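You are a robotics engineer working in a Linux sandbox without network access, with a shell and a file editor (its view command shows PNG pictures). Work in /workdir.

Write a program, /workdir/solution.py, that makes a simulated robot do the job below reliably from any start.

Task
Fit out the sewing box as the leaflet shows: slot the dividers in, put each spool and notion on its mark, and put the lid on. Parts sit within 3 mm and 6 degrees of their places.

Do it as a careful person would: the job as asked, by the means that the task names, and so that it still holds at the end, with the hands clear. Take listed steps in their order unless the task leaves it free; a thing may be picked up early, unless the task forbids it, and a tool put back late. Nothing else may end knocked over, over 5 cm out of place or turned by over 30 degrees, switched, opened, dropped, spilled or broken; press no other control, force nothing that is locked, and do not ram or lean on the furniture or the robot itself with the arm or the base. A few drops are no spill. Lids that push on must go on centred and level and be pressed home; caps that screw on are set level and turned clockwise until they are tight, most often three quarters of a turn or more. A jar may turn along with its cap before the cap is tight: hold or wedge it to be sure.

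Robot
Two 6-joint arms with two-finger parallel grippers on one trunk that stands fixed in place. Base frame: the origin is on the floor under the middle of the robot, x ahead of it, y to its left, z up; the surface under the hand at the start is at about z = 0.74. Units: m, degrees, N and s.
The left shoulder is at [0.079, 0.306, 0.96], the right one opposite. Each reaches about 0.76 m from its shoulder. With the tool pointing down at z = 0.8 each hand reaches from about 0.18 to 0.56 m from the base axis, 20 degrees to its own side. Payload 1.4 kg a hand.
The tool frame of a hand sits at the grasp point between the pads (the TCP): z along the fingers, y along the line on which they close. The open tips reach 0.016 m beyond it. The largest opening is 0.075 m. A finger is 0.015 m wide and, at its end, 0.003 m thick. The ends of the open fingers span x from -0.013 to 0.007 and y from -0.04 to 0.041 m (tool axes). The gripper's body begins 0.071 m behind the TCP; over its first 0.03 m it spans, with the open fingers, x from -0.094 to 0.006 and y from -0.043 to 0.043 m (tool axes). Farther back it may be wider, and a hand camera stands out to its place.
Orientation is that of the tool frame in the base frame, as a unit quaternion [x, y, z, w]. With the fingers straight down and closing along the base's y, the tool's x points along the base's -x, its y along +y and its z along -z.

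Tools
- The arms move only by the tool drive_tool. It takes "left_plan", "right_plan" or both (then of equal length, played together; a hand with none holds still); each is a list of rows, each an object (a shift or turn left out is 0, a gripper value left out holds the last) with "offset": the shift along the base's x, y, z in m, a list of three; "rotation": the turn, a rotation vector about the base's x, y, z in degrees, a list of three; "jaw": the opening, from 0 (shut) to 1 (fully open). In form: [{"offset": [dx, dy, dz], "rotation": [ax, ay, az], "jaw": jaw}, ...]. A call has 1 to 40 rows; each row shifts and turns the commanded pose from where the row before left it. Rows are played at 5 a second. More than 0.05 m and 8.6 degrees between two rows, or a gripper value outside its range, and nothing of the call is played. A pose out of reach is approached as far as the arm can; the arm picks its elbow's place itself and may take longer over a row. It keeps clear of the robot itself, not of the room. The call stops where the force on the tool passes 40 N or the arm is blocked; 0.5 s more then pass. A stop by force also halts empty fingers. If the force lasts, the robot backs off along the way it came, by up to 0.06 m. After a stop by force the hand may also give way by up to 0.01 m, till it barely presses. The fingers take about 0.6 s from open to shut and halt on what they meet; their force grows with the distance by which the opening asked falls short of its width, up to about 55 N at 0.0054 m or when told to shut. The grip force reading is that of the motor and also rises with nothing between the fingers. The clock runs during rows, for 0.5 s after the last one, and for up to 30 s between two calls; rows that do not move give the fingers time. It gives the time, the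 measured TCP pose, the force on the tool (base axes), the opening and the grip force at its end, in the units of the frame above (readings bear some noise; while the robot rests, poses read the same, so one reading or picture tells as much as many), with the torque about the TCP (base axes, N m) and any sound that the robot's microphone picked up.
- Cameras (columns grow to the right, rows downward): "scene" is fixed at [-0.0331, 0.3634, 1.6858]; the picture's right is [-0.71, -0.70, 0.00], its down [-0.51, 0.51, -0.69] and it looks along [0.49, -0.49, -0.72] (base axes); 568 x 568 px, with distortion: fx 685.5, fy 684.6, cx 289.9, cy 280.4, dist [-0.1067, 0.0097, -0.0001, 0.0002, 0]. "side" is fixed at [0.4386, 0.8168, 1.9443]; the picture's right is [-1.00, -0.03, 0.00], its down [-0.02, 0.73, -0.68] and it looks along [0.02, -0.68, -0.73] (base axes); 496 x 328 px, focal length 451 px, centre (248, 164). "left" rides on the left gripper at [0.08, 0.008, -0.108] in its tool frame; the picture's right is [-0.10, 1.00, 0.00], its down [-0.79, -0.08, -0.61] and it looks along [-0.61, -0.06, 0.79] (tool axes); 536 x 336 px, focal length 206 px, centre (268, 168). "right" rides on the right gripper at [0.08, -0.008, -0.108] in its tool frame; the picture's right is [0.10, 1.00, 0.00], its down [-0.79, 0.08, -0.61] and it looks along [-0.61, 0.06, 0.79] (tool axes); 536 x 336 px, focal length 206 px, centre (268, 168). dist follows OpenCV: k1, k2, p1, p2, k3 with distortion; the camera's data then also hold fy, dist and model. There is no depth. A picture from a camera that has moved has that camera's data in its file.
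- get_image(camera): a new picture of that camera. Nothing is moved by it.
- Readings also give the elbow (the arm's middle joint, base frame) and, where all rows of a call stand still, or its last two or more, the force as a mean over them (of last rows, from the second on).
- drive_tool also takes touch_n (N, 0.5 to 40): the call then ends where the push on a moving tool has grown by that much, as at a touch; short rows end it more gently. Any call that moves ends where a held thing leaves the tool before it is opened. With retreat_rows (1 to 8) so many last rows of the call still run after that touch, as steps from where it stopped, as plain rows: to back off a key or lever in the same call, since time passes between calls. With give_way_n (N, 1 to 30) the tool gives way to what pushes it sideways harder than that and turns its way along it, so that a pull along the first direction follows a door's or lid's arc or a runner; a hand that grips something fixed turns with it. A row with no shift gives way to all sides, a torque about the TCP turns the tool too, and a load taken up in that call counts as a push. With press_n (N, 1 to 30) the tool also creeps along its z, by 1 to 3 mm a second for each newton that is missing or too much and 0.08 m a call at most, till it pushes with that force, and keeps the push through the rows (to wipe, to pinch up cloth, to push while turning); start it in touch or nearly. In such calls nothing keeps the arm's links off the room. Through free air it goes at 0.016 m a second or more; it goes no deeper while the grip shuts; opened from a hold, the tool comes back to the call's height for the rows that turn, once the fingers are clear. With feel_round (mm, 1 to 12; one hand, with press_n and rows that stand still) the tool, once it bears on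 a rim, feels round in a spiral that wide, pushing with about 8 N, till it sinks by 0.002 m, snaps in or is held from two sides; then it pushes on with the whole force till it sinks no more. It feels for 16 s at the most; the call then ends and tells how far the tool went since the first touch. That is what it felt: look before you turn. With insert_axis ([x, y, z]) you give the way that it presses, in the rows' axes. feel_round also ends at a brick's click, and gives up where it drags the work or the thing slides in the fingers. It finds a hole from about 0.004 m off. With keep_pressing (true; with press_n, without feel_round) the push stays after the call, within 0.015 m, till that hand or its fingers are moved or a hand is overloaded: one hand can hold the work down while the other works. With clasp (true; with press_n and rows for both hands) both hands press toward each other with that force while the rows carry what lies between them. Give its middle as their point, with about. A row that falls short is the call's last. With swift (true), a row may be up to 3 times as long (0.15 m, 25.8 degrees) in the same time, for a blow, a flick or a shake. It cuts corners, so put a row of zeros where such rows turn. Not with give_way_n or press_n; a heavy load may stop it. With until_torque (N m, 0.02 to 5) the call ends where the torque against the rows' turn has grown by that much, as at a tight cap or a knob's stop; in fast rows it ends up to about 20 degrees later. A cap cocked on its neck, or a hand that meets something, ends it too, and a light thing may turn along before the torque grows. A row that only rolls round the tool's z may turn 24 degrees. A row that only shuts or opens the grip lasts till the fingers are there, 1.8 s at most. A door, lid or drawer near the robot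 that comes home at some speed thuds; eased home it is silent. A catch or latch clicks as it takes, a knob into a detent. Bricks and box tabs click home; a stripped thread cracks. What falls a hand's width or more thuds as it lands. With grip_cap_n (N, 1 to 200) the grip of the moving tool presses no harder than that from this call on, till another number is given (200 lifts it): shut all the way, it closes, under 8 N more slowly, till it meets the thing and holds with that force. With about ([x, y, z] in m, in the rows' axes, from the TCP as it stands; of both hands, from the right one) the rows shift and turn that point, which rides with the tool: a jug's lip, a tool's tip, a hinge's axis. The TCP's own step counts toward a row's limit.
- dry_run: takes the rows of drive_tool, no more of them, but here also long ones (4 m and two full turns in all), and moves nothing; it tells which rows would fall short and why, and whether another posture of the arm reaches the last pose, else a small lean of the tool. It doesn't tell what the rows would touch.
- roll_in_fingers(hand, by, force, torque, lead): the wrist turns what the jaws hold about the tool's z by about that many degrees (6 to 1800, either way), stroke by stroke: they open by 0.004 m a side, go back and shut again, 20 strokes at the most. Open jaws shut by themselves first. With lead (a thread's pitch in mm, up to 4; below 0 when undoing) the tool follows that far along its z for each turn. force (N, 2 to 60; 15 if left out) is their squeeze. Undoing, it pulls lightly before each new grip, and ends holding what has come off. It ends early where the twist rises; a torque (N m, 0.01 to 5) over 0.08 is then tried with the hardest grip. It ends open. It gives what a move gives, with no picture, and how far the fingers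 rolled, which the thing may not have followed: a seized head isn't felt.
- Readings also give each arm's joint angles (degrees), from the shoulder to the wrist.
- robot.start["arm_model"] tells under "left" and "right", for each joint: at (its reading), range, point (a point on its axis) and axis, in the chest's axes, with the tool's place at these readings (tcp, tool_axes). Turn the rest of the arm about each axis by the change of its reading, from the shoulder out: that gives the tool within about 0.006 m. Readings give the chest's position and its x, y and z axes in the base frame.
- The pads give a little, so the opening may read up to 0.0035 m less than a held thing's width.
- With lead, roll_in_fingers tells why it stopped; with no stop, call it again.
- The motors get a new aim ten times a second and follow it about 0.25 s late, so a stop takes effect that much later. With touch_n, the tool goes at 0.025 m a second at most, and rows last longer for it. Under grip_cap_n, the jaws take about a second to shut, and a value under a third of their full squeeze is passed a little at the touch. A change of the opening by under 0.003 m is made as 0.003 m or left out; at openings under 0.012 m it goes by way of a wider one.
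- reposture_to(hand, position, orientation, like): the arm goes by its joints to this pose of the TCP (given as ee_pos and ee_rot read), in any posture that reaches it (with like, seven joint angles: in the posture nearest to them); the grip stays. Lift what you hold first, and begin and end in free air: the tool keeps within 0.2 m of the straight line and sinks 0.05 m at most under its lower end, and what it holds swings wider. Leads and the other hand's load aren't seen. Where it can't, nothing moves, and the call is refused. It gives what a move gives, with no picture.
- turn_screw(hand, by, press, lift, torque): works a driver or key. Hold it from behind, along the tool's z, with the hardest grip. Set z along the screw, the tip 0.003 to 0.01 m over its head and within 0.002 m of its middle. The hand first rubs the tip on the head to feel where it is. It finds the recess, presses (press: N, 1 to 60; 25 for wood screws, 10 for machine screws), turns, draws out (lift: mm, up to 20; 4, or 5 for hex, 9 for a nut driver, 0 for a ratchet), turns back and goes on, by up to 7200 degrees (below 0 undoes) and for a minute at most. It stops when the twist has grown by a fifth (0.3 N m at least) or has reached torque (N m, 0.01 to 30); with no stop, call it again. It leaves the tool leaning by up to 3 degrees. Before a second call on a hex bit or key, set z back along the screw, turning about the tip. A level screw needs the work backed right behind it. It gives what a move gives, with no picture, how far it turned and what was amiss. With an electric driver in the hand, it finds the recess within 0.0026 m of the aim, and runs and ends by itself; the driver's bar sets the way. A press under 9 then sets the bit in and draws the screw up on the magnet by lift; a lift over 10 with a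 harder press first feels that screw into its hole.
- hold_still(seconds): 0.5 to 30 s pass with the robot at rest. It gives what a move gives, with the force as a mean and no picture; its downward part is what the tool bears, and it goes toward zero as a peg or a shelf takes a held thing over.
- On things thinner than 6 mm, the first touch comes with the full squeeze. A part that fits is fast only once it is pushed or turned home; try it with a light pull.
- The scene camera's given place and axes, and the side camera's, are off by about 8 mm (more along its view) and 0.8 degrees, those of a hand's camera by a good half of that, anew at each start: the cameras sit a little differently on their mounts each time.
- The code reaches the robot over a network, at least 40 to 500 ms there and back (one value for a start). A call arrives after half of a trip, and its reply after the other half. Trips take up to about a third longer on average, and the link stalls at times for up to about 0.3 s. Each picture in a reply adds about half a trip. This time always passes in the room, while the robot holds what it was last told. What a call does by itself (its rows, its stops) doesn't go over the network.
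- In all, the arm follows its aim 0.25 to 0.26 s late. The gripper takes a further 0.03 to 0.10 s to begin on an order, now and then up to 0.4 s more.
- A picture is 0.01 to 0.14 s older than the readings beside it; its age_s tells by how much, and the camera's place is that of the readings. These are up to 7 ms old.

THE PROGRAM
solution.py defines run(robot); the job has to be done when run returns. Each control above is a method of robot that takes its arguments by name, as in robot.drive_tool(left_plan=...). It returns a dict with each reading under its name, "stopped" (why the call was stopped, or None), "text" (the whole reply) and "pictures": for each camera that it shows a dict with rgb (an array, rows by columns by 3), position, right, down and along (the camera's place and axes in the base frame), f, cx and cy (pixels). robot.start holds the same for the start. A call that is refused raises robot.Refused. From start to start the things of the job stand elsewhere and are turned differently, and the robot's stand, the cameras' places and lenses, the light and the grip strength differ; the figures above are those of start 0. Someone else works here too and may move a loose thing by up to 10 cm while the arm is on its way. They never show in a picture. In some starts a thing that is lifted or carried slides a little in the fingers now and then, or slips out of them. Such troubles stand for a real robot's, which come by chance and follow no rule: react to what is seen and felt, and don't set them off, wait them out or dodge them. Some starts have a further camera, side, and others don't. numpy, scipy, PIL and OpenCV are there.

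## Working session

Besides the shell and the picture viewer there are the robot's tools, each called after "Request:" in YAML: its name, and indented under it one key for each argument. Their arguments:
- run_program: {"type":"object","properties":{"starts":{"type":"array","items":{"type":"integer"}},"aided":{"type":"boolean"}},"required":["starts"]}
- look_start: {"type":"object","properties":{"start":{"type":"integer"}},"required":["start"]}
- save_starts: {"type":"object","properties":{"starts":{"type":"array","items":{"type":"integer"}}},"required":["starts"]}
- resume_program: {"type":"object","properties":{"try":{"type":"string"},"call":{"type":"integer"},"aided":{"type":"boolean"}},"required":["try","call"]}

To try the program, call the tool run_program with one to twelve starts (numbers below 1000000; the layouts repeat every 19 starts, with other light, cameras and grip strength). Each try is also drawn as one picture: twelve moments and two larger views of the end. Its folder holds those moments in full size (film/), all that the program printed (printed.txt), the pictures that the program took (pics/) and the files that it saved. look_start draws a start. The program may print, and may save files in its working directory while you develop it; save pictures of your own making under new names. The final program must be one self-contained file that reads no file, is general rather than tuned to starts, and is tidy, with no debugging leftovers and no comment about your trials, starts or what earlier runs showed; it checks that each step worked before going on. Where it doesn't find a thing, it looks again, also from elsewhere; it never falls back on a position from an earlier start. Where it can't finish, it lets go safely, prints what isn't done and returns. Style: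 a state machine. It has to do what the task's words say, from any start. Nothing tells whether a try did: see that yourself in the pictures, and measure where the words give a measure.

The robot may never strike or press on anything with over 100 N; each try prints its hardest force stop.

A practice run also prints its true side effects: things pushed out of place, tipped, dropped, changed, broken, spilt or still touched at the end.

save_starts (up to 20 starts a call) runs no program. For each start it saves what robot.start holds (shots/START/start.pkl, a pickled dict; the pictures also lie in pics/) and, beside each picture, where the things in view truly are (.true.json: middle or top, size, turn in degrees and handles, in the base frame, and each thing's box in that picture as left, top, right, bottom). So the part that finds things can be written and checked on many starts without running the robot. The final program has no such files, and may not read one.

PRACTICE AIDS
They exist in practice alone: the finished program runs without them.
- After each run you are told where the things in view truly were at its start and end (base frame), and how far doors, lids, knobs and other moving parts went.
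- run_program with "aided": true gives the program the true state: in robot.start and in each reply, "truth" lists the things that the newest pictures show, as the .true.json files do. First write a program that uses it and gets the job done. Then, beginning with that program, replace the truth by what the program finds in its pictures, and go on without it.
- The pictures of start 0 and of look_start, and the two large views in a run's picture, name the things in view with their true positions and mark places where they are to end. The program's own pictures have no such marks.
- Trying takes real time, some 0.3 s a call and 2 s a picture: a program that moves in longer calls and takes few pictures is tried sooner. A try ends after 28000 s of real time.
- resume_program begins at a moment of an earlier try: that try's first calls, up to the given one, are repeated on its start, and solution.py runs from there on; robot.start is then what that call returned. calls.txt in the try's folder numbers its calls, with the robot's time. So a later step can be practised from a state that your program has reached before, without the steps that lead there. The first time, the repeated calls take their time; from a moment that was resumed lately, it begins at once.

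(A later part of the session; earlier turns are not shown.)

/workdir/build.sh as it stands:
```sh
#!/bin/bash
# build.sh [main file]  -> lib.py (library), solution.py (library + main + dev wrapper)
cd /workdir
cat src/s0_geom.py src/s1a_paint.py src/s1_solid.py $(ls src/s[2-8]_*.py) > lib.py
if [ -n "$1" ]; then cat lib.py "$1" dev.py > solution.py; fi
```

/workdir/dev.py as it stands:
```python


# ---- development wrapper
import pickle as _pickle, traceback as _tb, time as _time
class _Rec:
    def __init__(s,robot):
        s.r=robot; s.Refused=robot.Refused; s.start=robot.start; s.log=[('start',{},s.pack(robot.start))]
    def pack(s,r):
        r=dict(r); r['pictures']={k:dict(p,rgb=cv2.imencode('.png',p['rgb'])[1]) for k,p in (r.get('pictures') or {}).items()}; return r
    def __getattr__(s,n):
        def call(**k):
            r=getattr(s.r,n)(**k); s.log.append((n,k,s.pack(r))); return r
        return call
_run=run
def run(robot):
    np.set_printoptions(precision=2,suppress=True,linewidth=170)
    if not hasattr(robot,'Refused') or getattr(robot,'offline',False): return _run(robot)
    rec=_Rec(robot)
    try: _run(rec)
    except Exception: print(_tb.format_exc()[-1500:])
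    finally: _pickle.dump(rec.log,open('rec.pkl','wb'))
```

Request:
run_program:
  starts: [0,2,3,6,10,13,16,17,18,12]
  aided: true

```text
start 0: the program crashed; ended at 32 s after 18 calls; force stops 0; side effects: none; picture: runs/007_start0/film.png
truly, at the start (base frame, m): sewing box middle [0.622, -0.313, 0.766], turned 93.0 degrees; long divider middle [0.638, -0.04, 0.766], turned 0.0 degrees; short divider middle [0.638, 0.002, 0.766], turned 0.0 degrees; short divider middle [0.638, 0.044, 0.766], turned 0.0 degrees; teal wooden spool middle [0.452, -0.135, 0.77], turned 177.0 degrees; blue wooden spool middle [0.414, -0.019, 0.754], turned 90.0 degrees; pink wooden spool middle [0.515, 0.059, 0.77], turned -110.0 degrees; yellow wooden spool middle [0.328, -0.293, 0.762], turned 59.0 degrees; brass thimble middle [0.498, -0.097, 0.76], turned -151.0 degrees; needle case middle [0.408, -0.144, 0.763], turned 60.0 degrees; red pincushion middle [0.424, 0.06, 0.765], turned 82.0 degrees; rolled measuring tape middle [0.435, -0.303, 0.755], turned -90.0 degrees; safety pin tin middle [0.477, -0.492, 0.769], turned 65.0 degrees; sewing box lid middle [0.633, -0.528, 0.776], turned 0.0 degrees; caddy middle [0.51, 0.556, 0.771], turned -90.0 degrees; green project board middle [0.598, -0.228, 0.744], turned -90.0 degrees
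truly, at the end (base frame, m): sewing box middle [0.622, -0.313, 0.766], turned 93.0 degrees; long divider middle [0.638, -0.04, 0.766], turned 0.0 degrees; short divider middle [0.638, 0.002, 0.766], turned 0.0 degrees; short divider middle [0.638, 0.044, 0.766], turned 0.0 degrees; teal wooden spool middle [0.452, -0.135, 0.77], turned 177.0 degrees; blue wooden spool middle [0.414, -0.019, 0.754], turned 90.0 degrees; pink wooden spool middle [0.515, 0.059, 0.77], turned -110.0 degrees; yellow wooden spool middle [0.328, -0.293, 0.762], turned 59.0 degrees; brass thimble middle [0.498, -0.097, 0.76], turned -151.0 degrees; needle case middle [0.408, -0.144, 0.763], turned 60.0 degrees; red pincushion middle [0.424, 0.06, 0.765], turned 82.0 degrees; rolled measuring tape middle [0.435, -0.303, 0.755], turned -90.0 degrees; safety pin tin middle [0.477, -0.492, 0.769], turned 65.0 degrees; sewing box lid middle [0.633, -0.528, 0.776], turned 0.0 degrees; green project board middle [0.598, -0.228, 0.744], turned -90.0 degrees; caddy middle [0.51, 0.556, 0.771], turned -90.0 degrees
Traceback (most recent call last):
  File "solution.py", line 863, in run
    if not hasattr(robot,'Refused') or getattr(robot,'offline',False): return _run(robot)
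                                                                              ~~~~^^^^^^^
  File "solution.py", line 829, in run
    for e in robot.log:
             ^^^^^^^^^
TypeError: 'function' object is not iterable

start 2: the program crashed; ended at 28 s after 18 calls; force stops 0; side effects: none; picture: runs/007_start2/film.png
truly, at the start (base frame, m): sewing box middle [0.588, -0.128, 0.766], turned -90.0 degrees; long divider middle [0.588, 0.06, 0.766], turned 0.0 degrees; short divider middle [0.588, 0.102, 0.766], turned 0.0 degrees; short divider middle [0.588, 0.144, 0.766], turned 0.0 degrees; teal wooden spool middle [0.329, -0.16, 0.762], turned 108.0 degrees; blue wooden spool middle [0.344, 0.256, 0.762], turned 148.0 degrees; pink wooden spool middle [0.481, 0.259, 0.77], turned 70.0 degrees; yellow wooden spool middle [0.484, -0.106, 0.77], turned -110.0 degrees; brass thimble middle [0.456, -0.339, 0.76], turned -2.0 degrees; needle case middle [0.486, 0.105, 0.771], turned -145.0 degrees; red pincushion middle [0.414, 0.157, 0.769], turned 30.0 degrees; rolled measuring tape middle [0.389, -0.162, 0.757], turned 152.0 degrees; safety pin tin middle [0.407, -0.342, 0.769], turned -118.0 degrees; sewing box lid middle [0.626, -0.499, 0.775], turned -175.0 degrees; green project board middle [0.548, -0.128, 0.744], turned -90.0 degrees; caddy middle [0.46, 0.656, 0.771], turned -90.0 degrees
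truly, at the end (base frame, m): sewing box middle [0.588, -0.128, 0.766], turned -90.0 degrees; long divider middle [0.588, 0.06, 0.766], turned 0.0 degrees; short divider middle [0.588, 0.102, 0.766], turned 0.0 degrees; short divider middle [0.588, 0.144, 0.766], turned 0.0 degrees; teal wooden spool middle [0.329, -0.16, 0.762], turned 108.0 degrees; blue wooden spool middle [0.344, 0.256, 0.762], turned 148.0 degrees; pink wooden spool middle [0.481, 0.259, 0.77], turned 70.0 degrees; yellow wooden spool middle [0.484, -0.106, 0.77], turned -110.0 degrees; brass thimble middle [0.456, -0.339, 0.76], turned -2.0 degrees; needle case middle [0.486, 0.105, 0.771], turned -145.0 degrees; red pincushion middle [0.414, 0.157, 0.769], turned 30.0 degrees; rolled measuring tape middle [0.389, -0.162, 0.757], turned 152.0 degrees; safety pin tin middle [0.407, -0.342, 0.769], turned -118.0 degrees; sewing box lid middle [0.626, -0.499, 0.775], turned -175.0 degrees; green project board middle [0.548, -0.128, 0.744], turned -90.0 degrees; divider holder middle [0.588, 0.102, 0.754], turned -90.0 degrees
Traceback (most recent call last):
  File "solution.py", line 863, in run
    if not hasattr(robot,'Refused') or getattr(robot,'offline',False): return _run(robot)
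                                                                              ~~~~^^^^^^^
  File "solution.py", line 829, in run
    for e in robot.log:
             ^^^^^^^^^
TypeError: 'function' object is not iterable

start 3: the program crashed; ended at 30 s after 18 calls; force stops 0; side effects: none; picture: runs/007_start3/film.png
truly, at the start (base frame, m): sewing box middle [0.638, -0.228, 0.766], turned -90.0 degrees; long divider middle [0.638, -0.04, 0.766], turned 0.0 degrees; short divider middle [0.638, 0.002, 0.766], turned 0.0 degrees; short divider middle [0.638, 0.044, 0.766], turned 0.0 degrees; teal wooden spool middle [0.465, -0.265, 0.77], turned 31.0 degrees; blue wooden spool middle [0.386, -0.237, 0.762], turned 41.0 degrees; pink wooden spool middle [0.416, 0.159, 0.754], turned 92.0 degrees; yellow wooden spool middle [0.407, 0.099, 0.754], turned -86.0 degrees; brass thimble middle [0.384, -0.328, 0.752], turned -94.0 degrees; needle case middle [0.388, -0.293, 0.763], turned 162.0 degrees; red pincushion middle [0.453, -0.068, 0.769], turned 127.0 degrees; rolled measuring tape middle [0.427, -0.463, 0.754], turned -22.0 degrees; safety pin tin middle [0.474, -0.386, 0.769], turned 89.0 degrees; sewing box lid middle [0.651, -0.607, 0.776], turned 135.0 degrees; caddy middle [0.51, 0.556, 0.771], turned -90.0 degrees
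truly, at the end (base frame, m): sewing box middle [0.638, -0.228, 0.766], turned -90.0 degrees; long divider middle [0.638, -0.04, 0.766], turned 0.0 degrees; short divider middle [0.638, 0.002, 0.766], turned 0.0 degrees; short divider middle [0.638, 0.044, 0.766], turned 0.0 degrees; teal wooden spool middle [0.465, -0.265, 0.77], turned 31.0 degrees; blue wooden spool middle [0.386, -0.237, 0.762], turned 41.0 degrees; pink wooden spool middle [0.416, 0.159, 0.754], turned 92.0 degrees; yellow wooden spool middle [0.407, 0.099, 0.754], turned -86.0 degrees; brass thimble middle [0.384, -0.328, 0.752], turned -94.0 degrees; needle case middle [0.388, -0.293, 0.763], turned 162.0 degrees; red pincushion middle [0.453, -0.068, 0.769], turned 127.0 degrees; rolled measuring tape middle [0.427, -0.463, 0.754], turned -22.0 degrees; safety pin tin middle [0.474, -0.386, 0.769], turned 89.0 degrees; sewing box lid middle [0.651, -0.607, 0.776], turned 135.0 degrees; green project board middle [0.598, -0.228, 0.744], turned -90.0 degrees; caddy middle [0.51, 0.556, 0.771], turned -90.0 degrees
Traceback (most recent call last):
  File "solution.py", line 863, in run
    if not hasattr(robot,'Refused') or getattr(robot,'offline',False): return _run(robot)
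                                                                              ~~~~^^^^^^^
  File "solution.py", line 829, in run
    for e in robot.log:
             ^^^^^^^^^
TypeError: 'function' object is not iterable

start 6: the program crashed; ended at 35 s after 18 calls; force stops 0; side effects: none; picture: runs/007_start6/film.png
truly, at the start (base frame, m): sewing box middle [0.647, -0.21, 0.766], turned 66.0 degrees; long divider middle [0.638, 0.01, 0.766], turned 0.0 degrees; short divider middle [0.638, 0.052, 0.766], turned 0.0 degrees; short divider middle [0.638, 0.094, 0.766], turned 0.0 degrees; teal wooden spool middle [0.409, 0.091, 0.754], turned -94.0 degrees; blue wooden spool middle [0.41, 0.147, 0.754], turned -85.0 degrees; pink wooden spool middle [0.408, 0.02, 0.762], turned 39.0 degrees; yellow wooden spool middle [0.369, -0.097, 0.762], turned -5.0 degrees; brass thimble middle [0.398, -0.333, 0.752], turned 83.0 degrees; needle case middle [0.536, 0.095, 0.771], turned 151.0 degrees; red pincushion middle [0.48, -0.103, 0.769], turned -167.0 degrees; rolled measuring tape middle [0.454, -0.418, 0.757], turned 90.0 degrees; safety pin tin middle [0.39, -0.176, 0.761], turned -141.0 degrees; sewing box lid middle [0.636, -0.538, 0.776], turned 163.0 degrees; green project board middle [0.598, -0.178, 0.744], turned -90.0 degrees; divider holder middle [0.638, 0.052, 0.754], turned -90.0 degrees
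truly, at the end (base frame, m): sewing box middle [0.647, -0.21, 0.766], turned 66.0 degrees; long divider middle [0.638, 0.01, 0.766], turned 0.0 degrees; short divider middle [0.638, 0.052, 0.766], turned 0.0 degrees; short divider middle [0.638, 0.094, 0.766], turned 0.0 degrees; teal wooden spool middle [0.409, 0.091, 0.754], turned -94.0 degrees; blue wooden spool middle [0.41, 0.147, 0.754], turned -85.0 degrees; pink wooden spool middle [0.408, 0.02, 0.762], turned 39.0 degrees; yellow wooden spool middle [0.369, -0.097, 0.762], turned -5.0 degrees; brass thimble middle [0.398, -0.333, 0.752], turned 83.0 degrees; needle case middle [0.536, 0.095, 0.771], turned 151.0 degrees; red pincushion middle [0.48, -0.103, 0.769], turned -167.0 degrees; rolled measuring tape middle [0.454, -0.418, 0.757], turned 90.0 degrees; safety pin tin middle [0.39, -0.176, 0.761], turned -141.0 degrees; sewing box lid middle [0.636, -0.538, 0.776], turned 163.0 degrees; green project board middle [0.598, -0.178, 0.744], turned -90.0 degrees; divider holder middle [0.638, 0.052, 0.754], turned -90.0 degrees
Traceback (most recent call last):
  File "solution.py", line 863, in run
    if not hasattr(robot,'Refused') or getattr(robot,'offline',False): return _run(robot)
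                                                                              ~~~~^^^^^^^
  File "solution.py", line 829, in run
    for e in robot.log:
             ^^^^^^^^^
TypeError: 'function' object is not iterable

start 10: the program crashed; ended at 34 s after 18 calls; force stops 0; side effects: none; picture: runs/007_start10/film.png
truly, at the start (base frame, m): sewing box middle [0.6, -0.142, 0.766], turned 96.0 degrees; long divider middle [0.588, 0.06, 0.766], turned 0.0 degrees; short divider middle [0.588, 0.102, 0.766], turned 0.0 degrees; short divider middle [0.588, 0.144, 0.766], turned 0.0 degrees; teal wooden spool middle [0.458, -0.017, 0.77], turned -104.0 degrees; blue wooden spool middle [0.26, 0.011, 0.762], turned 84.0 degrees; pink wooden spool middle [0.447, 0.043, 0.77], turned 136.0 degrees; yellow wooden spool middle [0.338, -0.204, 0.762], turned 133.0 degrees; brass thimble middle [0.402, -0.311, 0.76], turned 140.0 degrees; needle case middle [0.451, -0.22, 0.771], turned 25.0 degrees; red pincushion middle [0.403, 0.205, 0.769], turned -76.0 degrees; rolled measuring tape middle [0.386, -0.042, 0.755], turned -131.0 degrees; safety pin tin middle [0.491, -0.309, 0.769], turned 171.0 degrees; sewing box lid middle [0.596, -0.509, 0.776], turned 82.0 degrees; green project board middle [0.548, -0.128, 0.744], turned -90.0 degrees; caddy middle [0.46, 0.656, 0.771], turned -90.0 degrees
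truly, at the end (base frame, m): sewing box middle [0.6, -0.142, 0.766], turned 96.0 degrees; long divider middle [0.588, 0.06, 0.766], turned 0.0 degrees; short divider middle [0.588, 0.102, 0.766], turned 0.0 degrees; short divider middle [0.588, 0.144, 0.766], turned 0.0 degrees; teal wooden spool middle [0.458, -0.017, 0.77], turned -104.0 degrees; blue wooden spool middle [0.26, 0.011, 0.762], turned 84.0 degrees; pink wooden spool middle [0.447, 0.043, 0.77], turned 136.0 degrees; yellow wooden spool middle [0.338, -0.204, 0.762], turned 133.0 degrees; brass thimble middle [0.402, -0.311, 0.76], turned 140.0 degrees; needle case middle [0.451, -0.22, 0.771], turned 25.0 degrees; red pincushion middle [0.403, 0.205, 0.769], turned -76.0 degrees; rolled measuring tape middle [0.386, -0.042, 0.755], turned -131.0 degrees; safety pin tin middle [0.491, -0.309, 0.769], turned 171.0 degrees; sewing box lid middle [0.596, -0.509, 0.776], turned 82.0 degrees; green project board middle [0.548, -0.128, 0.744], turned -90.0 degrees; divider holder middle [0.588, 0.102, 0.754], turned -90.0 degrees
Traceback (most recent call last):
  File "solution.py", line 863, in run
    if not hasattr(robot,'Refused') or getattr(robot,'offline',False): return _run(robot)
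                                                                              ~~~~^^^^^^^
  File "solution.py", line 829, in run
    for e in robot.log:
             ^^^^^^^^^
TypeError: 'function' object is not iterable

start 13: the program crashed; ended at 30 s after 18 calls; force stops 0; side effects: none; picture: runs/007_start13/film.png
truly, at the start (base frame, m): sewing box middle [0.64, -0.299, 0.766], turned 91.0 degrees; long divider middle [0.638, -0.04, 0.766], turned 0.0 degrees; short divider middle [0.638, 0.002, 0.766], turned 0.0 degrees; short divider middle [0.638, 0.044, 0.766], turned 0.0 degrees; teal wooden spool middle [0.402, -0.004, 0.754], turned -83.0 degrees; blue wooden spool middle [0.341, -0.177, 0.762], turned 143.0 degrees; pink wooden spool middle [0.467, 0.078, 0.77], turned -132.0 degrees; yellow wooden spool middle [0.542, 0.2, 0.754], turned -8.0 degrees; brass thimble middle [0.397, -0.169, 0.752], turned 68.0 degrees; needle case middle [0.413, -0.329, 0.763], turned 53.0 degrees; red pincushion middle [0.514, -0.107, 0.769], turned 128.0 degrees; rolled measuring tape middle [0.416, -0.244, 0.749], turned 78.0 degrees; safety pin tin middle [0.449, -0.456, 0.769], turned 2.0 degrees; sewing box lid middle [0.592, -0.585, 0.776], turned -105.0 degrees; caddy middle [0.51, 0.556, 0.771], turned -90.0 degrees; green project board middle [0.598, -0.228, 0.744], turned -90.0 degrees
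truly, at the end (base frame, m): sewing box middle [0.64, -0.299, 0.766], turned 91.0 degrees; long divider middle [0.638, -0.04, 0.766], turned 0.0 degrees; short divider middle [0.638, 0.002, 0.766], turned 0.0 degrees; short divider middle [0.638, 0.044, 0.766], turned 0.0 degrees; teal wooden spool middle [0.402, -0.004, 0.754], turned -83.0 degrees; blue wooden spool middle [0.341, -0.177, 0.762], turned 143.0 degrees; pink wooden spool middle [0.467, 0.078, 0.77], turned -132.0 degrees; yellow wooden spool middle [0.542, 0.2, 0.754], turned -8.0 degrees; brass thimble middle [0.397, -0.169, 0.752], turned 68.0 degrees; needle case middle [0.413, -0.329, 0.763], turned 53.0 degrees; red pincushion middle [0.514, -0.107, 0.769], turned 128.0 degrees; rolled measuring tape middle [0.416, -0.244, 0.749], turned 78.0 degrees; safety pin tin middle [0.449, -0.456, 0.769], turned 2.0 degrees; sewing box lid middle [0.592, -0.585, 0.776], turned -105.0 degrees; green project board middle [0.598, -0.228, 0.744], turned -90.0 degrees; caddy middle [0.51, 0.556, 0.771], turned -90.0 degrees
Traceback (most recent call last):
  File "solution.py", line 863, in run
    if not hasattr(robot,'Refused') or getattr(robot,'offline',False): return _run(robot)
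                                                                              ~~~~^^^^^^^
  File "solution.py", line 829, in run
    for e in robot.log:
             ^^^^^^^^^
TypeError: 'function' object is not iterable

start 16: the program crashed; ended at 27 s after 18 calls; force stops 0; side effects: none; picture: runs/007_start16/film.png
truly, at the start (base frame, m): sewing box middle [0.589, -0.121, 0.766], turned -91.0 degrees; long divider middle [0.592, 0.067, 0.766], turned -1.0 degrees; short divider middle [0.593, 0.109, 0.766], turned -1.0 degrees; short divider middle [0.593, 0.151, 0.766], turned -1.0 degrees; teal wooden spool middle [0.434, 0.08, 0.77], turned 149.0 degrees; blue wooden spool middle [0.413, 0.01, 0.77], turned -77.0 degrees; pink wooden spool middle [0.453, -0.16, 0.77], turned 24.0 degrees; yellow wooden spool middle [0.33, -0.124, 0.762], turned 97.0 degrees; brass thimble middle [0.491, -0.077, 0.76], turned -160.0 degrees; needle case middle [0.371, -0.059, 0.748], turned 90.0 degrees; red pincushion middle [0.436, 0.257, 0.769], turned 75.0 degrees; rolled measuring tape middle [0.389, -0.177, 0.757], turned 28.0 degrees; safety pin tin middle [0.349, -0.363, 0.759], turned -96.0 degrees; sewing box lid middle [0.542, -0.49, 0.776], turned 98.0 degrees; green project board middle [0.549, -0.121, 0.744], turned -91.0 degrees; caddy middle [0.46, 0.656, 0.771], turned -90.0 degrees
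truly, at the end (base frame, m): sewing box middle [0.589, -0.121, 0.766], turned -91.0 degrees; long divider middle [0.592, 0.067, 0.766], turned -1.0 degrees; short divider middle [0.593, 0.109, 0.766], turned -1.0 degrees; short divider middle [0.593, 0.151, 0.766], turned -1.0 degrees; teal wooden spool middle [0.434, 0.08, 0.77], turned 149.0 degrees; blue wooden spool middle [0.413, 0.01, 0.77], turned -77.0 degrees; pink wooden spool middle [0.453, -0.16, 0.77], turned 24.0 degrees; yellow wooden spool middle [0.33, -0.124, 0.762], turned 97.0 degrees; brass thimble middle [0.491, -0.077, 0.76], turned -160.0 degrees; needle case middle [0.371, -0.059, 0.748], turned 90.0 degrees; red pincushion middle [0.436, 0.257, 0.769], turned 75.0 degrees; rolled measuring tape middle [0.389, -0.177, 0.757], turned 28.0 degrees; safety pin tin middle [0.349, -0.363, 0.759], turned -96.0 degrees; sewing box lid middle [0.542, -0.49, 0.776], turned 98.0 degrees; green project board middle [0.549, -0.121, 0.744], turned -91.0 degrees; divider holder middle [0.593, 0.109, 0.754], turned -91.0 degrees
Traceback (most recent call last):
  File "solution.py", line 863, in run
    if not hasattr(robot,'Refused') or getattr(robot,'offline',False): return _run(robot)
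                                                                              ~~~~^^^^^^^
  File "solution.py", line 829, in run
    for e in robot.log:
             ^^^^^^^^^
TypeError: 'function' object is not iterable

start 17: the program crashed; ended at 28 s after 18 calls; force stops 0; side effects: none; picture: runs/007_start17/film.png
truly, at the start (base frame, m): sewing box middle [0.637, -0.139, 0.766], turned -172.0 degrees; long divider middle [0.638, 0.01, 0.766], turned 0.0 degrees; short divider middle [0.638, 0.052, 0.766], turned 0.0 degrees; short divider middle [0.638, 0.094, 0.766], turned 0.0 degrees; teal wooden spool middle [0.414, -0.265, 0.754], turned -91.0 degrees; blue wooden spool middle [0.446, -0.15, 0.77], turned 76.0 degrees; pink wooden spool middle [0.402, -0.014, 0.754], turned -92.0 degrees; yellow wooden spool middle [0.47, 0.147, 0.77], turned 11.0 degrees; brass thimble middle [0.382, -0.338, 0.752], turned -32.0 degrees; needle case middle [0.508, -0.292, 0.771], turned 11.0 degrees; red pincushion middle [0.509, 0.239, 0.765], turned -108.0 degrees; rolled measuring tape middle [0.343, -0.02, 0.749], turned 50.0 degrees; safety pin tin middle [0.498, -0.466, 0.769], turned -48.0 degrees; sewing box lid middle [0.643, -0.572, 0.776], turned 73.0 degrees; caddy middle [0.51, 0.606, 0.771], turned -90.0 degrees; green project board middle [0.598, -0.178, 0.744], turned -90.0 degrees
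truly, at the end (base frame, m): sewing box middle [0.637, -0.139, 0.766], turned -172.0 degrees; long divider middle [0.638, 0.01, 0.766], turned 0.0 degrees; short divider middle [0.638, 0.052, 0.766], turned 0.0 degrees; short divider middle [0.638, 0.094, 0.766], turned 0.0 degrees; teal wooden spool middle [0.414, -0.265, 0.754], turned -91.0 degrees; blue wooden spool middle [0.446, -0.15, 0.77], turned 76.0 degrees; pink wooden spool middle [0.402, -0.014, 0.754], turned -92.0 degrees; yellow wooden spool middle [0.47, 0.147, 0.77], turned 11.0 degrees; brass thimble middle [0.382, -0.338, 0.752], turned -32.0 degrees; needle case middle [0.508, -0.292, 0.771], turned 11.0 degrees; red pincushion middle [0.509, 0.239, 0.765], turned -108.0 degrees; rolled measuring tape middle [0.343, -0.02, 0.749], turned 50.0 degrees; safety pin tin middle [0.498, -0.466, 0.769], turned -48.0 degrees; sewing box lid middle [0.643, -0.572, 0.776], turned 73.0 degrees; green project board middle [0.598, -0.178, 0.744], turned -90.0 degrees; divider holder middle [0.638, 0.052, 0.754], turned -90.0 degrees
Traceback (most recent call last):
  File "solution.py", line 863, in run
    if not hasattr(robot,'Refused') or getattr(robot,'offline',False): return _run(robot)
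                                                                              ~~~~^^^^^^^
  File "solution.py", line 829, in run
    for e in robot.log:
             ^^^^^^^^^
TypeError: 'function' object is not iterable

start 18: the program crashed; ended at 28 s after 18 calls; force stops 0; side effects: none; picture: runs/007_start18/film.png
truly, at the start (base frame, m): sewing box middle [0.638, -0.078, 0.766], turned -90.0 degrees; long divider middle [0.638, 0.11, 0.766], turned 0.0 degrees; short divider middle [0.638, 0.152, 0.766], turned 0.0 degrees; short divider middle [0.638, 0.194, 0.766], turned 0.0 degrees; teal wooden spool middle [0.36, -0.08, 0.762], turned -20.0 degrees; blue wooden spool middle [0.489, 0.276, 0.77], turned 71.0 degrees; pink wooden spool middle [0.504, 0.351, 0.762], turned 96.0 degrees; yellow wooden spool middle [0.414, 0.075, 0.754], turned -89.0 degrees; brass thimble middle [0.537, 0.053, 0.76], turned -156.0 degrees; needle case middle [0.455, 0.124, 0.771], turned 132.0 degrees; red pincushion middle [0.382, 0.183, 0.761], turned -171.0 degrees; rolled measuring tape middle [0.457, -0.082, 0.757], turned -38.0 degrees; safety pin tin middle [0.37, -0.278, 0.761], turned -121.0 degrees; sewing box lid middle [0.617, -0.356, 0.776], turned -80.0 degrees; green project board middle [0.598, -0.078, 0.744], turned -90.0 degrees; divider holder middle [0.638, 0.152, 0.754], turned -90.0 degrees
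truly, at the end (base frame, m): sewing box middle [0.638, -0.078, 0.766], turned -90.0 degrees; long divider middle [0.638, 0.11, 0.766], turned 0.0 degrees; short divider middle [0.638, 0.152, 0.766], turned 0.0 degrees; short divider middle [0.638, 0.194, 0.766], turned 0.0 degrees; teal wooden spool middle [0.36, -0.08, 0.762], turned -20.0 degrees; blue wooden spool middle [0.489, 0.276, 0.77], turned 71.0 degrees; pink wooden spool middle [0.504, 0.351, 0.762], turned 96.0 degrees; yellow wooden spool middle [0.414, 0.075, 0.754], turned -89.0 degrees; brass thimble middle [0.537, 0.053, 0.76], turned -156.0 degrees; needle case middle [0.455, 0.124, 0.771], turned 132.0 degrees; red pincushion middle [0.382, 0.183, 0.761], turned -171.0 degrees; rolled measuring tape middle [0.457, -0.082, 0.757], turned -38.0 degrees; safety pin tin middle [0.37, -0.278, 0.761], turned -121.0 degrees; sewing box lid middle [0.617, -0.356, 0.776], turned -80.0 degrees; green project board middle [0.598, -0.078, 0.744], turned -90.0 degrees; divider holder middle [0.638, 0.152, 0.754], turned -90.0 degrees
Traceback (most recent call last):
  File "solution.py", line 863, in run
    if not hasattr(robot,'Refused') or getattr(robot,'offline',False): return _run(robot)
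                                                                              ~~~~^^^^^^^
  File "solution.py", line 829, in run
    for e in robot.log:
             ^^^^^^^^^
TypeError: 'function' object is not iterable

start 12: the program crashed; ended at 31 s after 18 calls; force stops 0; side effects: none; picture: runs/007_start12/film.png
truly, at the start (base frame, m): sewing box middle [0.583, -0.142, 0.766], turned 81.0 degrees; long divider middle [0.588, 0.16, 0.766], turned 0.0 degrees; short divider middle [0.588, 0.202, 0.766], turned 0.0 degrees; short divider middle [0.588, 0.244, 0.766], turned 0.0 degrees; teal wooden spool middle [0.4, -0.114, 0.77], turned -1.0 degrees; blue wooden spool middle [0.488, 0.035, 0.77], turned 0.0 degrees; pink wooden spool middle [0.361, 0.217, 0.754], turned 88.0 degrees; yellow wooden spool middle [0.445, -0.061, 0.77], turned 25.0 degrees; brass thimble middle [0.332, -0.002, 0.752], turned 120.0 degrees; needle case middle [0.35, -0.181, 0.763], turned -112.0 degrees; red pincushion middle [0.457, 0.353, 0.769], turned 31.0 degrees; rolled measuring tape middle [0.282, -0.104, 0.749], turned 121.0 degrees; safety pin tin middle [0.333, 0.115, 0.761], turned 169.0 degrees; sewing box lid middle [0.543, -0.399, 0.776], turned 7.0 degrees; green project board middle [0.548, -0.028, 0.744], turned -90.0 degrees; divider holder middle [0.588, 0.202, 0.754], turned -90.0 degrees
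truly, at the end (base frame, m): sewing box middle [0.583, -0.142, 0.766], turned 81.0 degrees; long divider middle [0.588, 0.16, 0.766], turned 0.0 degrees; short divider middle [0.588, 0.202, 0.766], turned 0.0 degrees; short divider middle [0.588, 0.244, 0.766], turned 0.0 degrees; teal wooden spool middle [0.4, -0.114, 0.77], turned -1.0 degrees; blue wooden spool middle [0.488, 0.035, 0.77], turned 0.0 degrees; pink wooden spool middle [0.361, 0.217, 0.754], turned 88.0 degrees; yellow wooden spool middle [0.445, -0.061, 0.77], turned 25.0 degrees; brass thimble middle [0.332, -0.002, 0.752], turned 120.0 degrees; needle case middle [0.35, -0.181, 0.763], turned -112.0 degrees; red pincushion middle [0.457, 0.353, 0.769], turned 31.0 degrees; rolled measuring tape middle [0.282, -0.104, 0.749], turned 121.0 degrees; safety pin tin middle [0.333, 0.115, 0.761], turned 169.0 degrees; sewing box lid middle [0.543, -0.399, 0.776], turned 7.0 degrees; green project board middle [0.548, -0.028, 0.744], turned -90.0 degrees; divider holder middle [0.588, 0.202, 0.754], turned -90.0 degrees
Traceback (most recent call last):
  File "solution.py", line 863, in run
    if not hasattr(robot,'Refused') or getattr(robot,'offline',False): return _run(robot)
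                                                                              ~~~~^^^^^^^
  File "solution.py", line 829, in run
    for e in robot.log:
             ^^^^^^^^^
TypeError: 'function' object is not iterable
```

```bash
ls /workdir/runs
```

```text
002_start17
003_start2
004_start2
005_start2
005_start9
006_start7
007_start0
007_start10
007_start12
007_start13
007_start16
007_start17
007_start18
007_start2
007_start3
007_start6
```

```bash
cd /workdir; rm -rf runs/007_*; sed -i "s/if not hasattr(robot,'Refused') or getattr(robot,'offline',False): return/if getattr(robot,'offline',False) is True: return/" dev.py; ./build.sh x_survey.py; grep -n offline solution.py
```

```text
863:    if getattr(robot,'offline',False) is True: return _run(robot)
```

Request:
run_program:
  starts: [2]
  aided: true

```text
start 2: the program ran to its end; ended at 109 s after 50 calls; force stops 0; side effects: none; picture: runs/008_start2/film.png
truly, at the start (base frame, m): sewing box middle [0.588, -0.128, 0.766], turned -90.0 degrees; long divider middle [0.588, 0.06, 0.766], turned 0.0 degrees; short divider middle [0.588, 0.102, 0.766], turned 0.0 degrees; short divider middle [0.588, 0.144, 0.766], turned 0.0 degrees; teal wooden spool middle [0.329, -0.16, 0.762], turned 108.0 degrees; blue wooden spool middle [0.344, 0.256, 0.762], turned 148.0 degrees; pink wooden spool middle [0.481, 0.259, 0.77], turned 70.0 degrees; yellow wooden spool middle [0.484, -0.106, 0.77], turned -110.0 degrees; brass thimble middle [0.456, -0.339, 0.76], turned -2.0 degrees; needle case middle [0.486, 0.105, 0.771], turned -145.0 degrees; red pincushion middle [0.414, 0.157, 0.769], turned 30.0 degrees; rolled measuring tape middle [0.389, -0.162, 0.757], turned 152.0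 degrees; safety pin tin middle [0.407, -0.342, 0.769], turned -118.0 degrees; sewing box lid middle [0.626, -0.499, 0.775], turned -175.0 degrees; green project board middle [0.548, -0.128, 0.744], turned -90.0 degrees; caddy middle [0.46, 0.656, 0.771], turned -90.0 degrees
truly, at the end (base frame, m): sewing box middle [0.588, -0.128, 0.766], turned -90.0 degrees; long divider middle [0.588, 0.06, 0.766], turned 0.0 degrees; short divider middle [0.588, 0.102, 0.766], turned 0.0 degrees; short divider middle [0.588, 0.144, 0.766], turned 0.0 degrees; teal wooden spool middle [0.329, -0.16, 0.762], turned 108.0 degrees; blue wooden spool middle [0.344, 0.256, 0.762], turned 148.0 degrees; pink wooden spool middle [0.481, 0.259, 0.77], turned 70.0 degrees; yellow wooden spool middle [0.437, -0.05, 0.77], turned -112.0 degrees; brass thimble middle [0.456, -0.339, 0.76], turned -2.0 degrees; needle case middle [0.486, 0.105, 0.771], turned -145.0 degrees; red pincushion middle [0.414, 0.157, 0.769], turned 30.0 degrees; rolled measuring tape middle [0.389, -0.162, 0.757], turned 152.0 degrees; safety pin tin middle [0.407, -0.342, 0.769], turned -118.0 degrees; sewing box lid middle [0.626, -0.499, 0.775], turned -175.0 degrees; green project board middle [0.548, -0.128, 0.744], turned -90.0 degrees; divider holder middle [0.588, 0.102, 0.754], turned -90.0 degrees
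```

Request:
run_program:
  starts: [0,3,6,10,13,16,18]
  aided: true

```text
start 0: the program ran to its end; ended at 108 s after 50 calls; force stops 0; side effects: none; picture: runs/009_start0/film.png
truly, at the start (base frame, m): sewing box middle [0.622, -0.313, 0.766], turned 93.0 degrees; long divider middle [0.638, -0.04, 0.766], turned 0.0 degrees; short divider middle [0.638, 0.002, 0.766], turned 0.0 degrees; short divider middle [0.638, 0.044, 0.766], turned 0.0 degrees; teal wooden spool middle [0.452, -0.135, 0.77], turned 177.0 degrees; blue wooden spool middle [0.414, -0.019, 0.754], turned 90.0 degrees; pink wooden spool middle [0.515, 0.059, 0.77], turned -110.0 degrees; yellow wooden spool middle [0.328, -0.293, 0.762], turned 59.0 degrees; brass thimble middle [0.498, -0.097, 0.76], turned -151.0 degrees; needle case middle [0.408, -0.144, 0.763], turned 60.0 degrees; red pincushion middle [0.424, 0.06, 0.765], turned 82.0 degrees; rolled measuring tape middle [0.435, -0.303, 0.755], turned -90.0 degrees; safety pin tin middle [0.477, -0.492, 0.769], turned 65.0 degrees; sewing box lid middle [0.633, -0.528, 0.776], turned 0.0 degrees; caddy middle [0.51, 0.556, 0.771], turned -90.0 degrees; green project board middle [0.598, -0.228, 0.744], turned -90.0 degrees
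truly, at the end (base frame, m): sewing box middle [0.622, -0.313, 0.766], turned 93.0 degrees; long divider middle [0.638, -0.04, 0.766], turned 0.0 degrees; short divider middle [0.638, 0.002, 0.766], turned 0.0 degrees; short divider middle [0.638, 0.044, 0.766], turned 0.0 degrees; teal wooden spool middle [0.452, -0.135, 0.77], turned 177.0 degrees; blue wooden spool middle [0.414, -0.019, 0.754], turned 90.0 degrees; pink wooden spool middle [0.515, 0.059, 0.77], turned -110.0 degrees; yellow wooden spool middle [0.328, -0.293, 0.762], turned 59.0 degrees; brass thimble middle [0.498, -0.097, 0.76], turned -151.0 degrees; needle case middle [0.408, -0.144, 0.763], turned 60.0 degrees; red pincushion middle [0.424, 0.06, 0.765], turned 82.0 degrees; rolled measuring tape middle [0.435, -0.303, 0.755], turned -90.0 degrees; safety pin tin middle [0.477, -0.492, 0.769], turned 65.0 degrees; sewing box lid middle [0.633, -0.528, 0.776], turned 0.0 degrees; divider holder middle [0.638, 0.002, 0.754], turned -90.0 degrees; green project board middle [0.598, -0.228, 0.744], turned -90.0 degrees

start 3: the program ran to its end; ended at 100 s after 50 calls; force stops 0; side effects: none; picture: runs/009_start3/film.png
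truly, at the start (base frame, m): sewing box middle [0.638, -0.228, 0.766], turned -90.0 degrees; long divider middle [0.638, -0.04, 0.766], turned 0.0 degrees; short divider middle [0.638, 0.002, 0.766], turned 0.0 degrees; short divider middle [0.638, 0.044, 0.766], turned 0.0 degrees; teal wooden spool middle [0.465, -0.265, 0.77], turned 31.0 degrees; blue wooden spool middle [0.386, -0.237, 0.762], turned 41.0 degrees; pink wooden spool middle [0.416, 0.159, 0.754], turned 92.0 degrees; yellow wooden spool middle [0.407, 0.099, 0.754], turned -86.0 degrees; brass thimble middle [0.384, -0.328, 0.752], turned -94.0 degrees; needle case middle [0.388, -0.293, 0.763], turned 162.0 degrees; red pincushion middle [0.453, -0.068, 0.769], turned 127.0 degrees; rolled measuring tape middle [0.427, -0.463, 0.754], turned -22.0 degrees; safety pin tin middle [0.474, -0.386, 0.769], turned 89.0 degrees; sewing box lid middle [0.651, -0.607, 0.776], turned 135.0 degrees; caddy middle [0.51, 0.556, 0.771], turned -90.0 degrees
truly, at the end (base frame, m): sewing box middle [0.638, -0.228, 0.766], turned -90.0 degrees; long divider middle [0.638, -0.04, 0.766], turned 0.0 degrees; short divider middle [0.638, 0.002, 0.766], turned 0.0 degrees; short divider middle [0.638, 0.044, 0.766], turned 0.0 degrees; teal wooden spool middle [0.465, -0.265, 0.77], turned 31.0 degrees; blue wooden spool middle [0.386, -0.237, 0.762], turned 41.0 degrees; pink wooden spool middle [0.416, 0.159, 0.754], turned 92.0 degrees; yellow wooden spool middle [0.407, 0.099, 0.754], turned -86.0 degrees; brass thimble middle [0.384, -0.328, 0.752], turned -94.0 degrees; needle case middle [0.388, -0.293, 0.763], turned 162.0 degrees; red pincushion middle [0.453, -0.068, 0.769], turned 127.0 degrees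; rolled measuring tape middle [0.427, -0.463, 0.754], turned -22.0 degrees; safety pin tin middle [0.474, -0.386, 0.769], turned 89.0 degrees; sewing box lid middle [0.651, -0.607, 0.776], turned 135.0 degrees; divider holder middle [0.638, 0.002, 0.754], turned -90.0 degrees; green project board middle [0.598, -0.228, 0.744], turned -90.0 degrees

start 6: the program ran to its end; ended at 114 s after 50 calls; force stops 0; side effects: none; picture: runs/009_start6/film.png
truly, at the start (base frame, m): sewing box middle [0.647, -0.21, 0.766], turned 66.0 degrees; long divider middle [0.638, 0.01, 0.766], turned 0.0 degrees; short divider middle [0.638, 0.052, 0.766], turned 0.0 degrees; short divider middle [0.638, 0.094, 0.766], turned 0.0 degrees; teal wooden spool middle [0.409, 0.091, 0.754], turned -94.0 degrees; blue wooden spool middle [0.41, 0.147, 0.754], turned -85.0 degrees; pink wooden spool middle [0.408, 0.02, 0.762], turned 39.0 degrees; yellow wooden spool middle [0.369, -0.097, 0.762], turned -5.0 degrees; brass thimble middle [0.398, -0.333, 0.752], turned 83.0 degrees; needle case middle [0.536, 0.095, 0.771], turned 151.0 degrees; red pincushion middle [0.48, -0.103, 0.769], turned -167.0 degrees; rolled measuring tape middle [0.454, -0.418, 0.757], turned 90.0 degrees; safety pin tin middle [0.39, -0.176, 0.761], turned -141.0 degrees; sewing box lid middle [0.636, -0.538, 0.776], turned 163.0 degrees; green project board middle [0.598, -0.178, 0.744], turned -90.0 degrees; divider holder middle [0.638, 0.052, 0.754], turned -90.0 degrees
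truly, at the end (base frame, m): sewing box middle [0.647, -0.21, 0.766], turned 66.0 degrees; long divider middle [0.638, 0.01, 0.766], turned 0.0 degrees; short divider middle [0.638, 0.052, 0.766], turned 0.0 degrees; short divider middle [0.638, 0.094, 0.766], turned 0.0 degrees; teal wooden spool middle [0.409, 0.091, 0.754], turned -94.0 degrees; blue wooden spool middle [0.41, 0.147, 0.754], turned -85.0 degrees; pink wooden spool middle [0.408, 0.02, 0.762], turned 39.0 degrees; yellow wooden spool middle [0.369, -0.097, 0.762], turned -5.0 degrees; brass thimble middle [0.398, -0.333, 0.752], turned 83.0 degrees; needle case middle [0.536, 0.095, 0.771], turned 151.0 degrees; red pincushion middle [0.48, -0.103, 0.769], turned -167.0 degrees; rolled measuring tape middle [0.454, -0.418, 0.757], turned 90.0 degrees; safety pin tin middle [0.39, -0.176, 0.761], turned -141.0 degrees; sewing box lid middle [0.636, -0.538, 0.776], turned 163.0 degrees; green project board middle [0.598, -0.178, 0.744], turned -90.0 degrees; divider holder middle [0.638, 0.052, 0.754], turned -90.0 degrees

start 10: the program ran to its end; ended at 117 s after 50 calls; force stops 0; side effects: none; picture: runs/009_start10/film.png
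truly, at the start (base frame, m): sewing box middle [0.6, -0.142, 0.766], turned 96.0 degrees; long divider middle [0.588, 0.06, 0.766], turned 0.0 degrees; short divider middle [0.588, 0.102, 0.766], turned 0.0 degrees; short divider middle [0.588, 0.144, 0.766], turned 0.0 degrees; teal wooden spool middle [0.458, -0.017, 0.77], turned -104.0 degrees; blue wooden spool middle [0.26, 0.011, 0.762], turned 84.0 degrees; pink wooden spool middle [0.447, 0.043, 0.77], turned 136.0 degrees; yellow wooden spool middle [0.338, -0.204, 0.762], turned 133.0 degrees; brass thimble middle [0.402, -0.311, 0.76], turned 140.0 degrees; needle case middle [0.451, -0.22, 0.771], turned 25.0 degrees; red pincushion middle [0.403, 0.205, 0.769], turned -76.0 degrees; rolled measuring tape middle [0.386, -0.042, 0.755], turned -131.0 degrees; safety pin tin middle [0.491, -0.309, 0.769], turned 171.0 degrees; sewing box lid middle [0.596, -0.509, 0.776], turned 82.0 degrees; green project board middle [0.548, -0.128, 0.744], turned -90.0 degrees; caddy middle [0.46, 0.656, 0.771], turned -90.0 degrees
truly, at the end (base frame, m): sewing box middle [0.6, -0.142, 0.766], turned 96.0 degrees; long divider middle [0.588, 0.06, 0.766], turned 0.0 degrees; short divider middle [0.588, 0.102, 0.766], turned 0.0 degrees; short divider middle [0.588, 0.144, 0.766], turned 0.0 degrees; teal wooden spool middle [0.458, -0.017, 0.77], turned -104.0 degrees; blue wooden spool middle [0.26, 0.011, 0.762], turned 84.0 degrees; pink wooden spool middle [0.447, 0.043, 0.77], turned 136.0 degrees; yellow wooden spool middle [0.338, -0.204, 0.762], turned 133.0 degrees; brass thimble middle [0.402, -0.311, 0.76], turned 140.0 degrees; needle case middle [0.451, -0.22, 0.771], turned 25.0 degrees;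 red pincushion middle [0.403, 0.205, 0.769], turned -76.0 degrees; rolled measuring tape middle [0.386, -0.042, 0.755], turned -131.0 degrees; safety pin tin middle [0.491, -0.309, 0.769], turned 171.0 degrees; sewing box lid middle [0.596, -0.509, 0.776], turned 82.0 degrees; green project board middle [0.548, -0.128, 0.744], turned -90.0 degrees; divider holder middle [0.588, 0.102, 0.754], turned -90.0 degrees

start 13: the program ran to its end; ended at 105 s after 50 calls; force stops 0; side effects: none; picture: runs/009_start13/film.png
truly, at the start (base frame, m): sewing box middle [0.64, -0.299, 0.766], turned 91.0 degrees; long divider middle [0.638, -0.04, 0.766], turned 0.0 degrees; short divider middle [0.638, 0.002, 0.766], turned 0.0 degrees; short divider middle [0.638, 0.044, 0.766], turned 0.0 degrees; teal wooden spool middle [0.402, -0.004, 0.754], turned -83.0 degrees; blue wooden spool middle [0.341, -0.177, 0.762], turned 143.0 degrees; pink wooden spool middle [0.467, 0.078, 0.77], turned -132.0 degrees; yellow wooden spool middle [0.542, 0.2, 0.754], turned -8.0 degrees; brass thimble middle [0.397, -0.169, 0.752], turned 68.0 degrees; needle case middle [0.413, -0.329, 0.763], turned 53.0 degrees; red pincushion middle [0.514, -0.107, 0.769], turned 128.0 degrees; rolled measuring tape middle [0.416, -0.244, 0.749], turned 78.0 degrees; safety pin tin middle [0.449, -0.456, 0.769], turned 2.0 degrees; sewing box lid middle [0.592, -0.585, 0.776], turned -105.0 degrees; caddy middle [0.51, 0.556, 0.771], turned -90.0 degrees; green project board middle [0.598, -0.228, 0.744], turned -90.0 degrees
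truly, at the end (base frame, m): sewing box middle [0.64, -0.299, 0.766], turned 91.0 degrees; long divider middle [0.638, -0.04, 0.766], turned 0.0 degrees; short divider middle [0.638, 0.002, 0.766], turned 0.0 degrees; short divider middle [0.638, 0.044, 0.766], turned 0.0 degrees; teal wooden spool middle [0.402, -0.004, 0.754], turned -83.0 degrees; blue wooden spool middle [0.276, -0.148, 0.762], turned 149.0 degrees; pink wooden spool middle [0.467, 0.078, 0.77], turned -132.0 degrees; yellow wooden spool middle [0.542, 0.2, 0.754], turned -8.0 degrees; brass thimble middle [0.397, -0.169, 0.752], turned 68.0 degrees; needle case middle [0.413, -0.329, 0.763], turned 53.0 degrees; red pincushion middle [0.514, -0.107, 0.769], turned 128.0 degrees; rolled measuring tape middle [0.416, -0.244, 0.749], turned 78.0 degrees; safety pin tin middle [0.449, -0.456, 0.769], turned 2.0 degrees; sewing box lid middle [0.592, -0.585, 0.776], turned -105.0 degrees; divider holder middle [0.638, 0.002, 0.754], turned -90.0 degrees; green project board middle [0.598, -0.228, 0.744], turned -90.0 degrees

start 16: the program ran to its end; ended at 96 s after 50 calls; force stops 0; side effects: none; picture: runs/009_start16/film.png
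truly, at the start (base frame, m): sewing box middle [0.589, -0.121, 0.766], turned -91.0 degrees; long divider middle [0.592, 0.067, 0.766], turned -1.0 degrees; short divider middle [0.593, 0.109, 0.766], turned -1.0 degrees; short divider middle [0.593, 0.151, 0.766], turned -1.0 degrees; teal wooden spool middle [0.434, 0.08, 0.77], turned 149.0 degrees; blue wooden spool middle [0.413, 0.01, 0.77], turned -77.0 degrees; pink wooden spool middle [0.453, -0.16, 0.77], turned 24.0 degrees; yellow wooden spool middle [0.33, -0.124, 0.762], turned 97.0 degrees; brass thimble middle [0.491, -0.077, 0.76], turned -160.0 degrees; needle case middle [0.371, -0.059, 0.748], turned 90.0 degrees; red pincushion middle [0.436, 0.257, 0.769], turned 75.0 degrees; rolled measuring tape middle [0.389, -0.177, 0.757], turned 28.0 degrees; safety pin tin middle [0.349, -0.363, 0.759], turned -96.0 degrees; sewing box lid middle [0.542, -0.49, 0.776], turned 98.0 degrees; green project board middle [0.549, -0.121, 0.744], turned -91.0 degrees; caddy middle [0.46, 0.656, 0.771], turned -90.0 degrees
truly, at the end (base frame, m): sewing box middle [0.589, -0.121, 0.766], turned -91.0 degrees; long divider middle [0.592, 0.067, 0.766], turned -1.0 degrees; short divider middle [0.593, 0.109, 0.766], turned -1.0 degrees; short divider middle [0.593, 0.151, 0.766], turned -1.0 degrees; teal wooden spool middle [0.434, 0.08, 0.77], turned 149.0 degrees; blue wooden spool middle [0.413, 0.01, 0.77], turned -77.0 degrees; pink wooden spool middle [0.453, -0.16, 0.77], turned 24.0 degrees; yellow wooden spool middle [0.33, -0.124, 0.762], turned 97.0 degrees; brass thimble middle [0.491, -0.077, 0.76], turned -160.0 degrees; needle case middle [0.371, -0.059, 0.748], turned 90.0 degrees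; red pincushion middle [0.436, 0.257, 0.769], turned 75.0 degrees; rolled measuring tape middle [0.389, -0.177, 0.757], turned 28.0 degrees; safety pin tin middle [0.349, -0.363, 0.759], turned -96.0 degrees; sewing box lid middle [0.542, -0.49, 0.776], turned 98.0 degrees; green project board middle [0.549, -0.121, 0.744], turned -91.0 degrees; divider holder middle [0.593, 0.109, 0.754], turned -91.0 degrees

start 18: the program ran to its end; ended at 93 s after 50 calls; force stops 0; side effects: none; picture: runs/009_start18/film.png
truly, at the start (base frame, m): sewing box middle [0.638, -0.078, 0.766], turned -90.0 degrees; long divider middle [0.638, 0.11, 0.766], turned 0.0 degrees; short divider middle [0.638, 0.152, 0.766], turned 0.0 degrees; short divider middle [0.638, 0.194, 0.766], turned 0.0 degrees; teal wooden spool middle [0.36, -0.08, 0.762], turned -20.0 degrees; blue wooden spool middle [0.489, 0.276, 0.77], turned 71.0 degrees; pink wooden spool middle [0.504, 0.351, 0.762], turned 96.0 degrees; yellow wooden spool middle [0.414, 0.075, 0.754], turned -89.0 degrees; brass thimble middle [0.537, 0.053, 0.76], turned -156.0 degrees; needle case middle [0.455, 0.124, 0.771], turned 132.0 degrees; red pincushion middle [0.382, 0.183, 0.761], turned -171.0 degrees; rolled measuring tape middle [0.457, -0.082, 0.757], turned -38.0 degrees; safety pin tin middle [0.37, -0.278, 0.761], turned -121.0 degrees; sewing box lid middle [0.617, -0.356, 0.776], turned -80.0 degrees; green project board middle [0.598, -0.078, 0.744], turned -90.0 degrees; divider holder middle [0.638, 0.152, 0.754], turned -90.0 degrees
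truly, at the end (base frame, m): sewing box middle [0.638, -0.078, 0.766], turned -90.0 degrees; long divider middle [0.638, 0.11, 0.766], turned 0.0 degrees; short divider middle [0.638, 0.152, 0.766], turned 0.0 degrees; short divider middle [0.638, 0.194, 0.766], turned 0.0 degrees; teal wooden spool middle [0.36, -0.08, 0.762], turned -20.0 degrees; blue wooden spool middle [0.489, 0.276, 0.77], turned 71.0 degrees; pink wooden spool middle [0.504, 0.351, 0.762], turned 96.0 degrees; yellow wooden spool middle [0.414, 0.075, 0.754], turned -89.0 degrees; brass thimble middle [0.537, 0.053, 0.76], turned -156.0 degrees; needle case middle [0.455, 0.124, 0.771], turned 132.0 degrees; red pincushion middle [0.382, 0.183, 0.761], turned -171.0 degrees; rolled measuring tape middle [0.457, -0.082, 0.757], turned -38.0 degrees; safety pin tin middle [0.37, -0.278, 0.761], turned -121.0 degrees; sewing box lid middle [0.564, -0.328, 0.776], turned -82.0 degrees; green project board middle [0.598, -0.078, 0.744], turned -90.0 degrees; divider holder middle [0.638, 0.152, 0.754], turned -90.0 degrees
```

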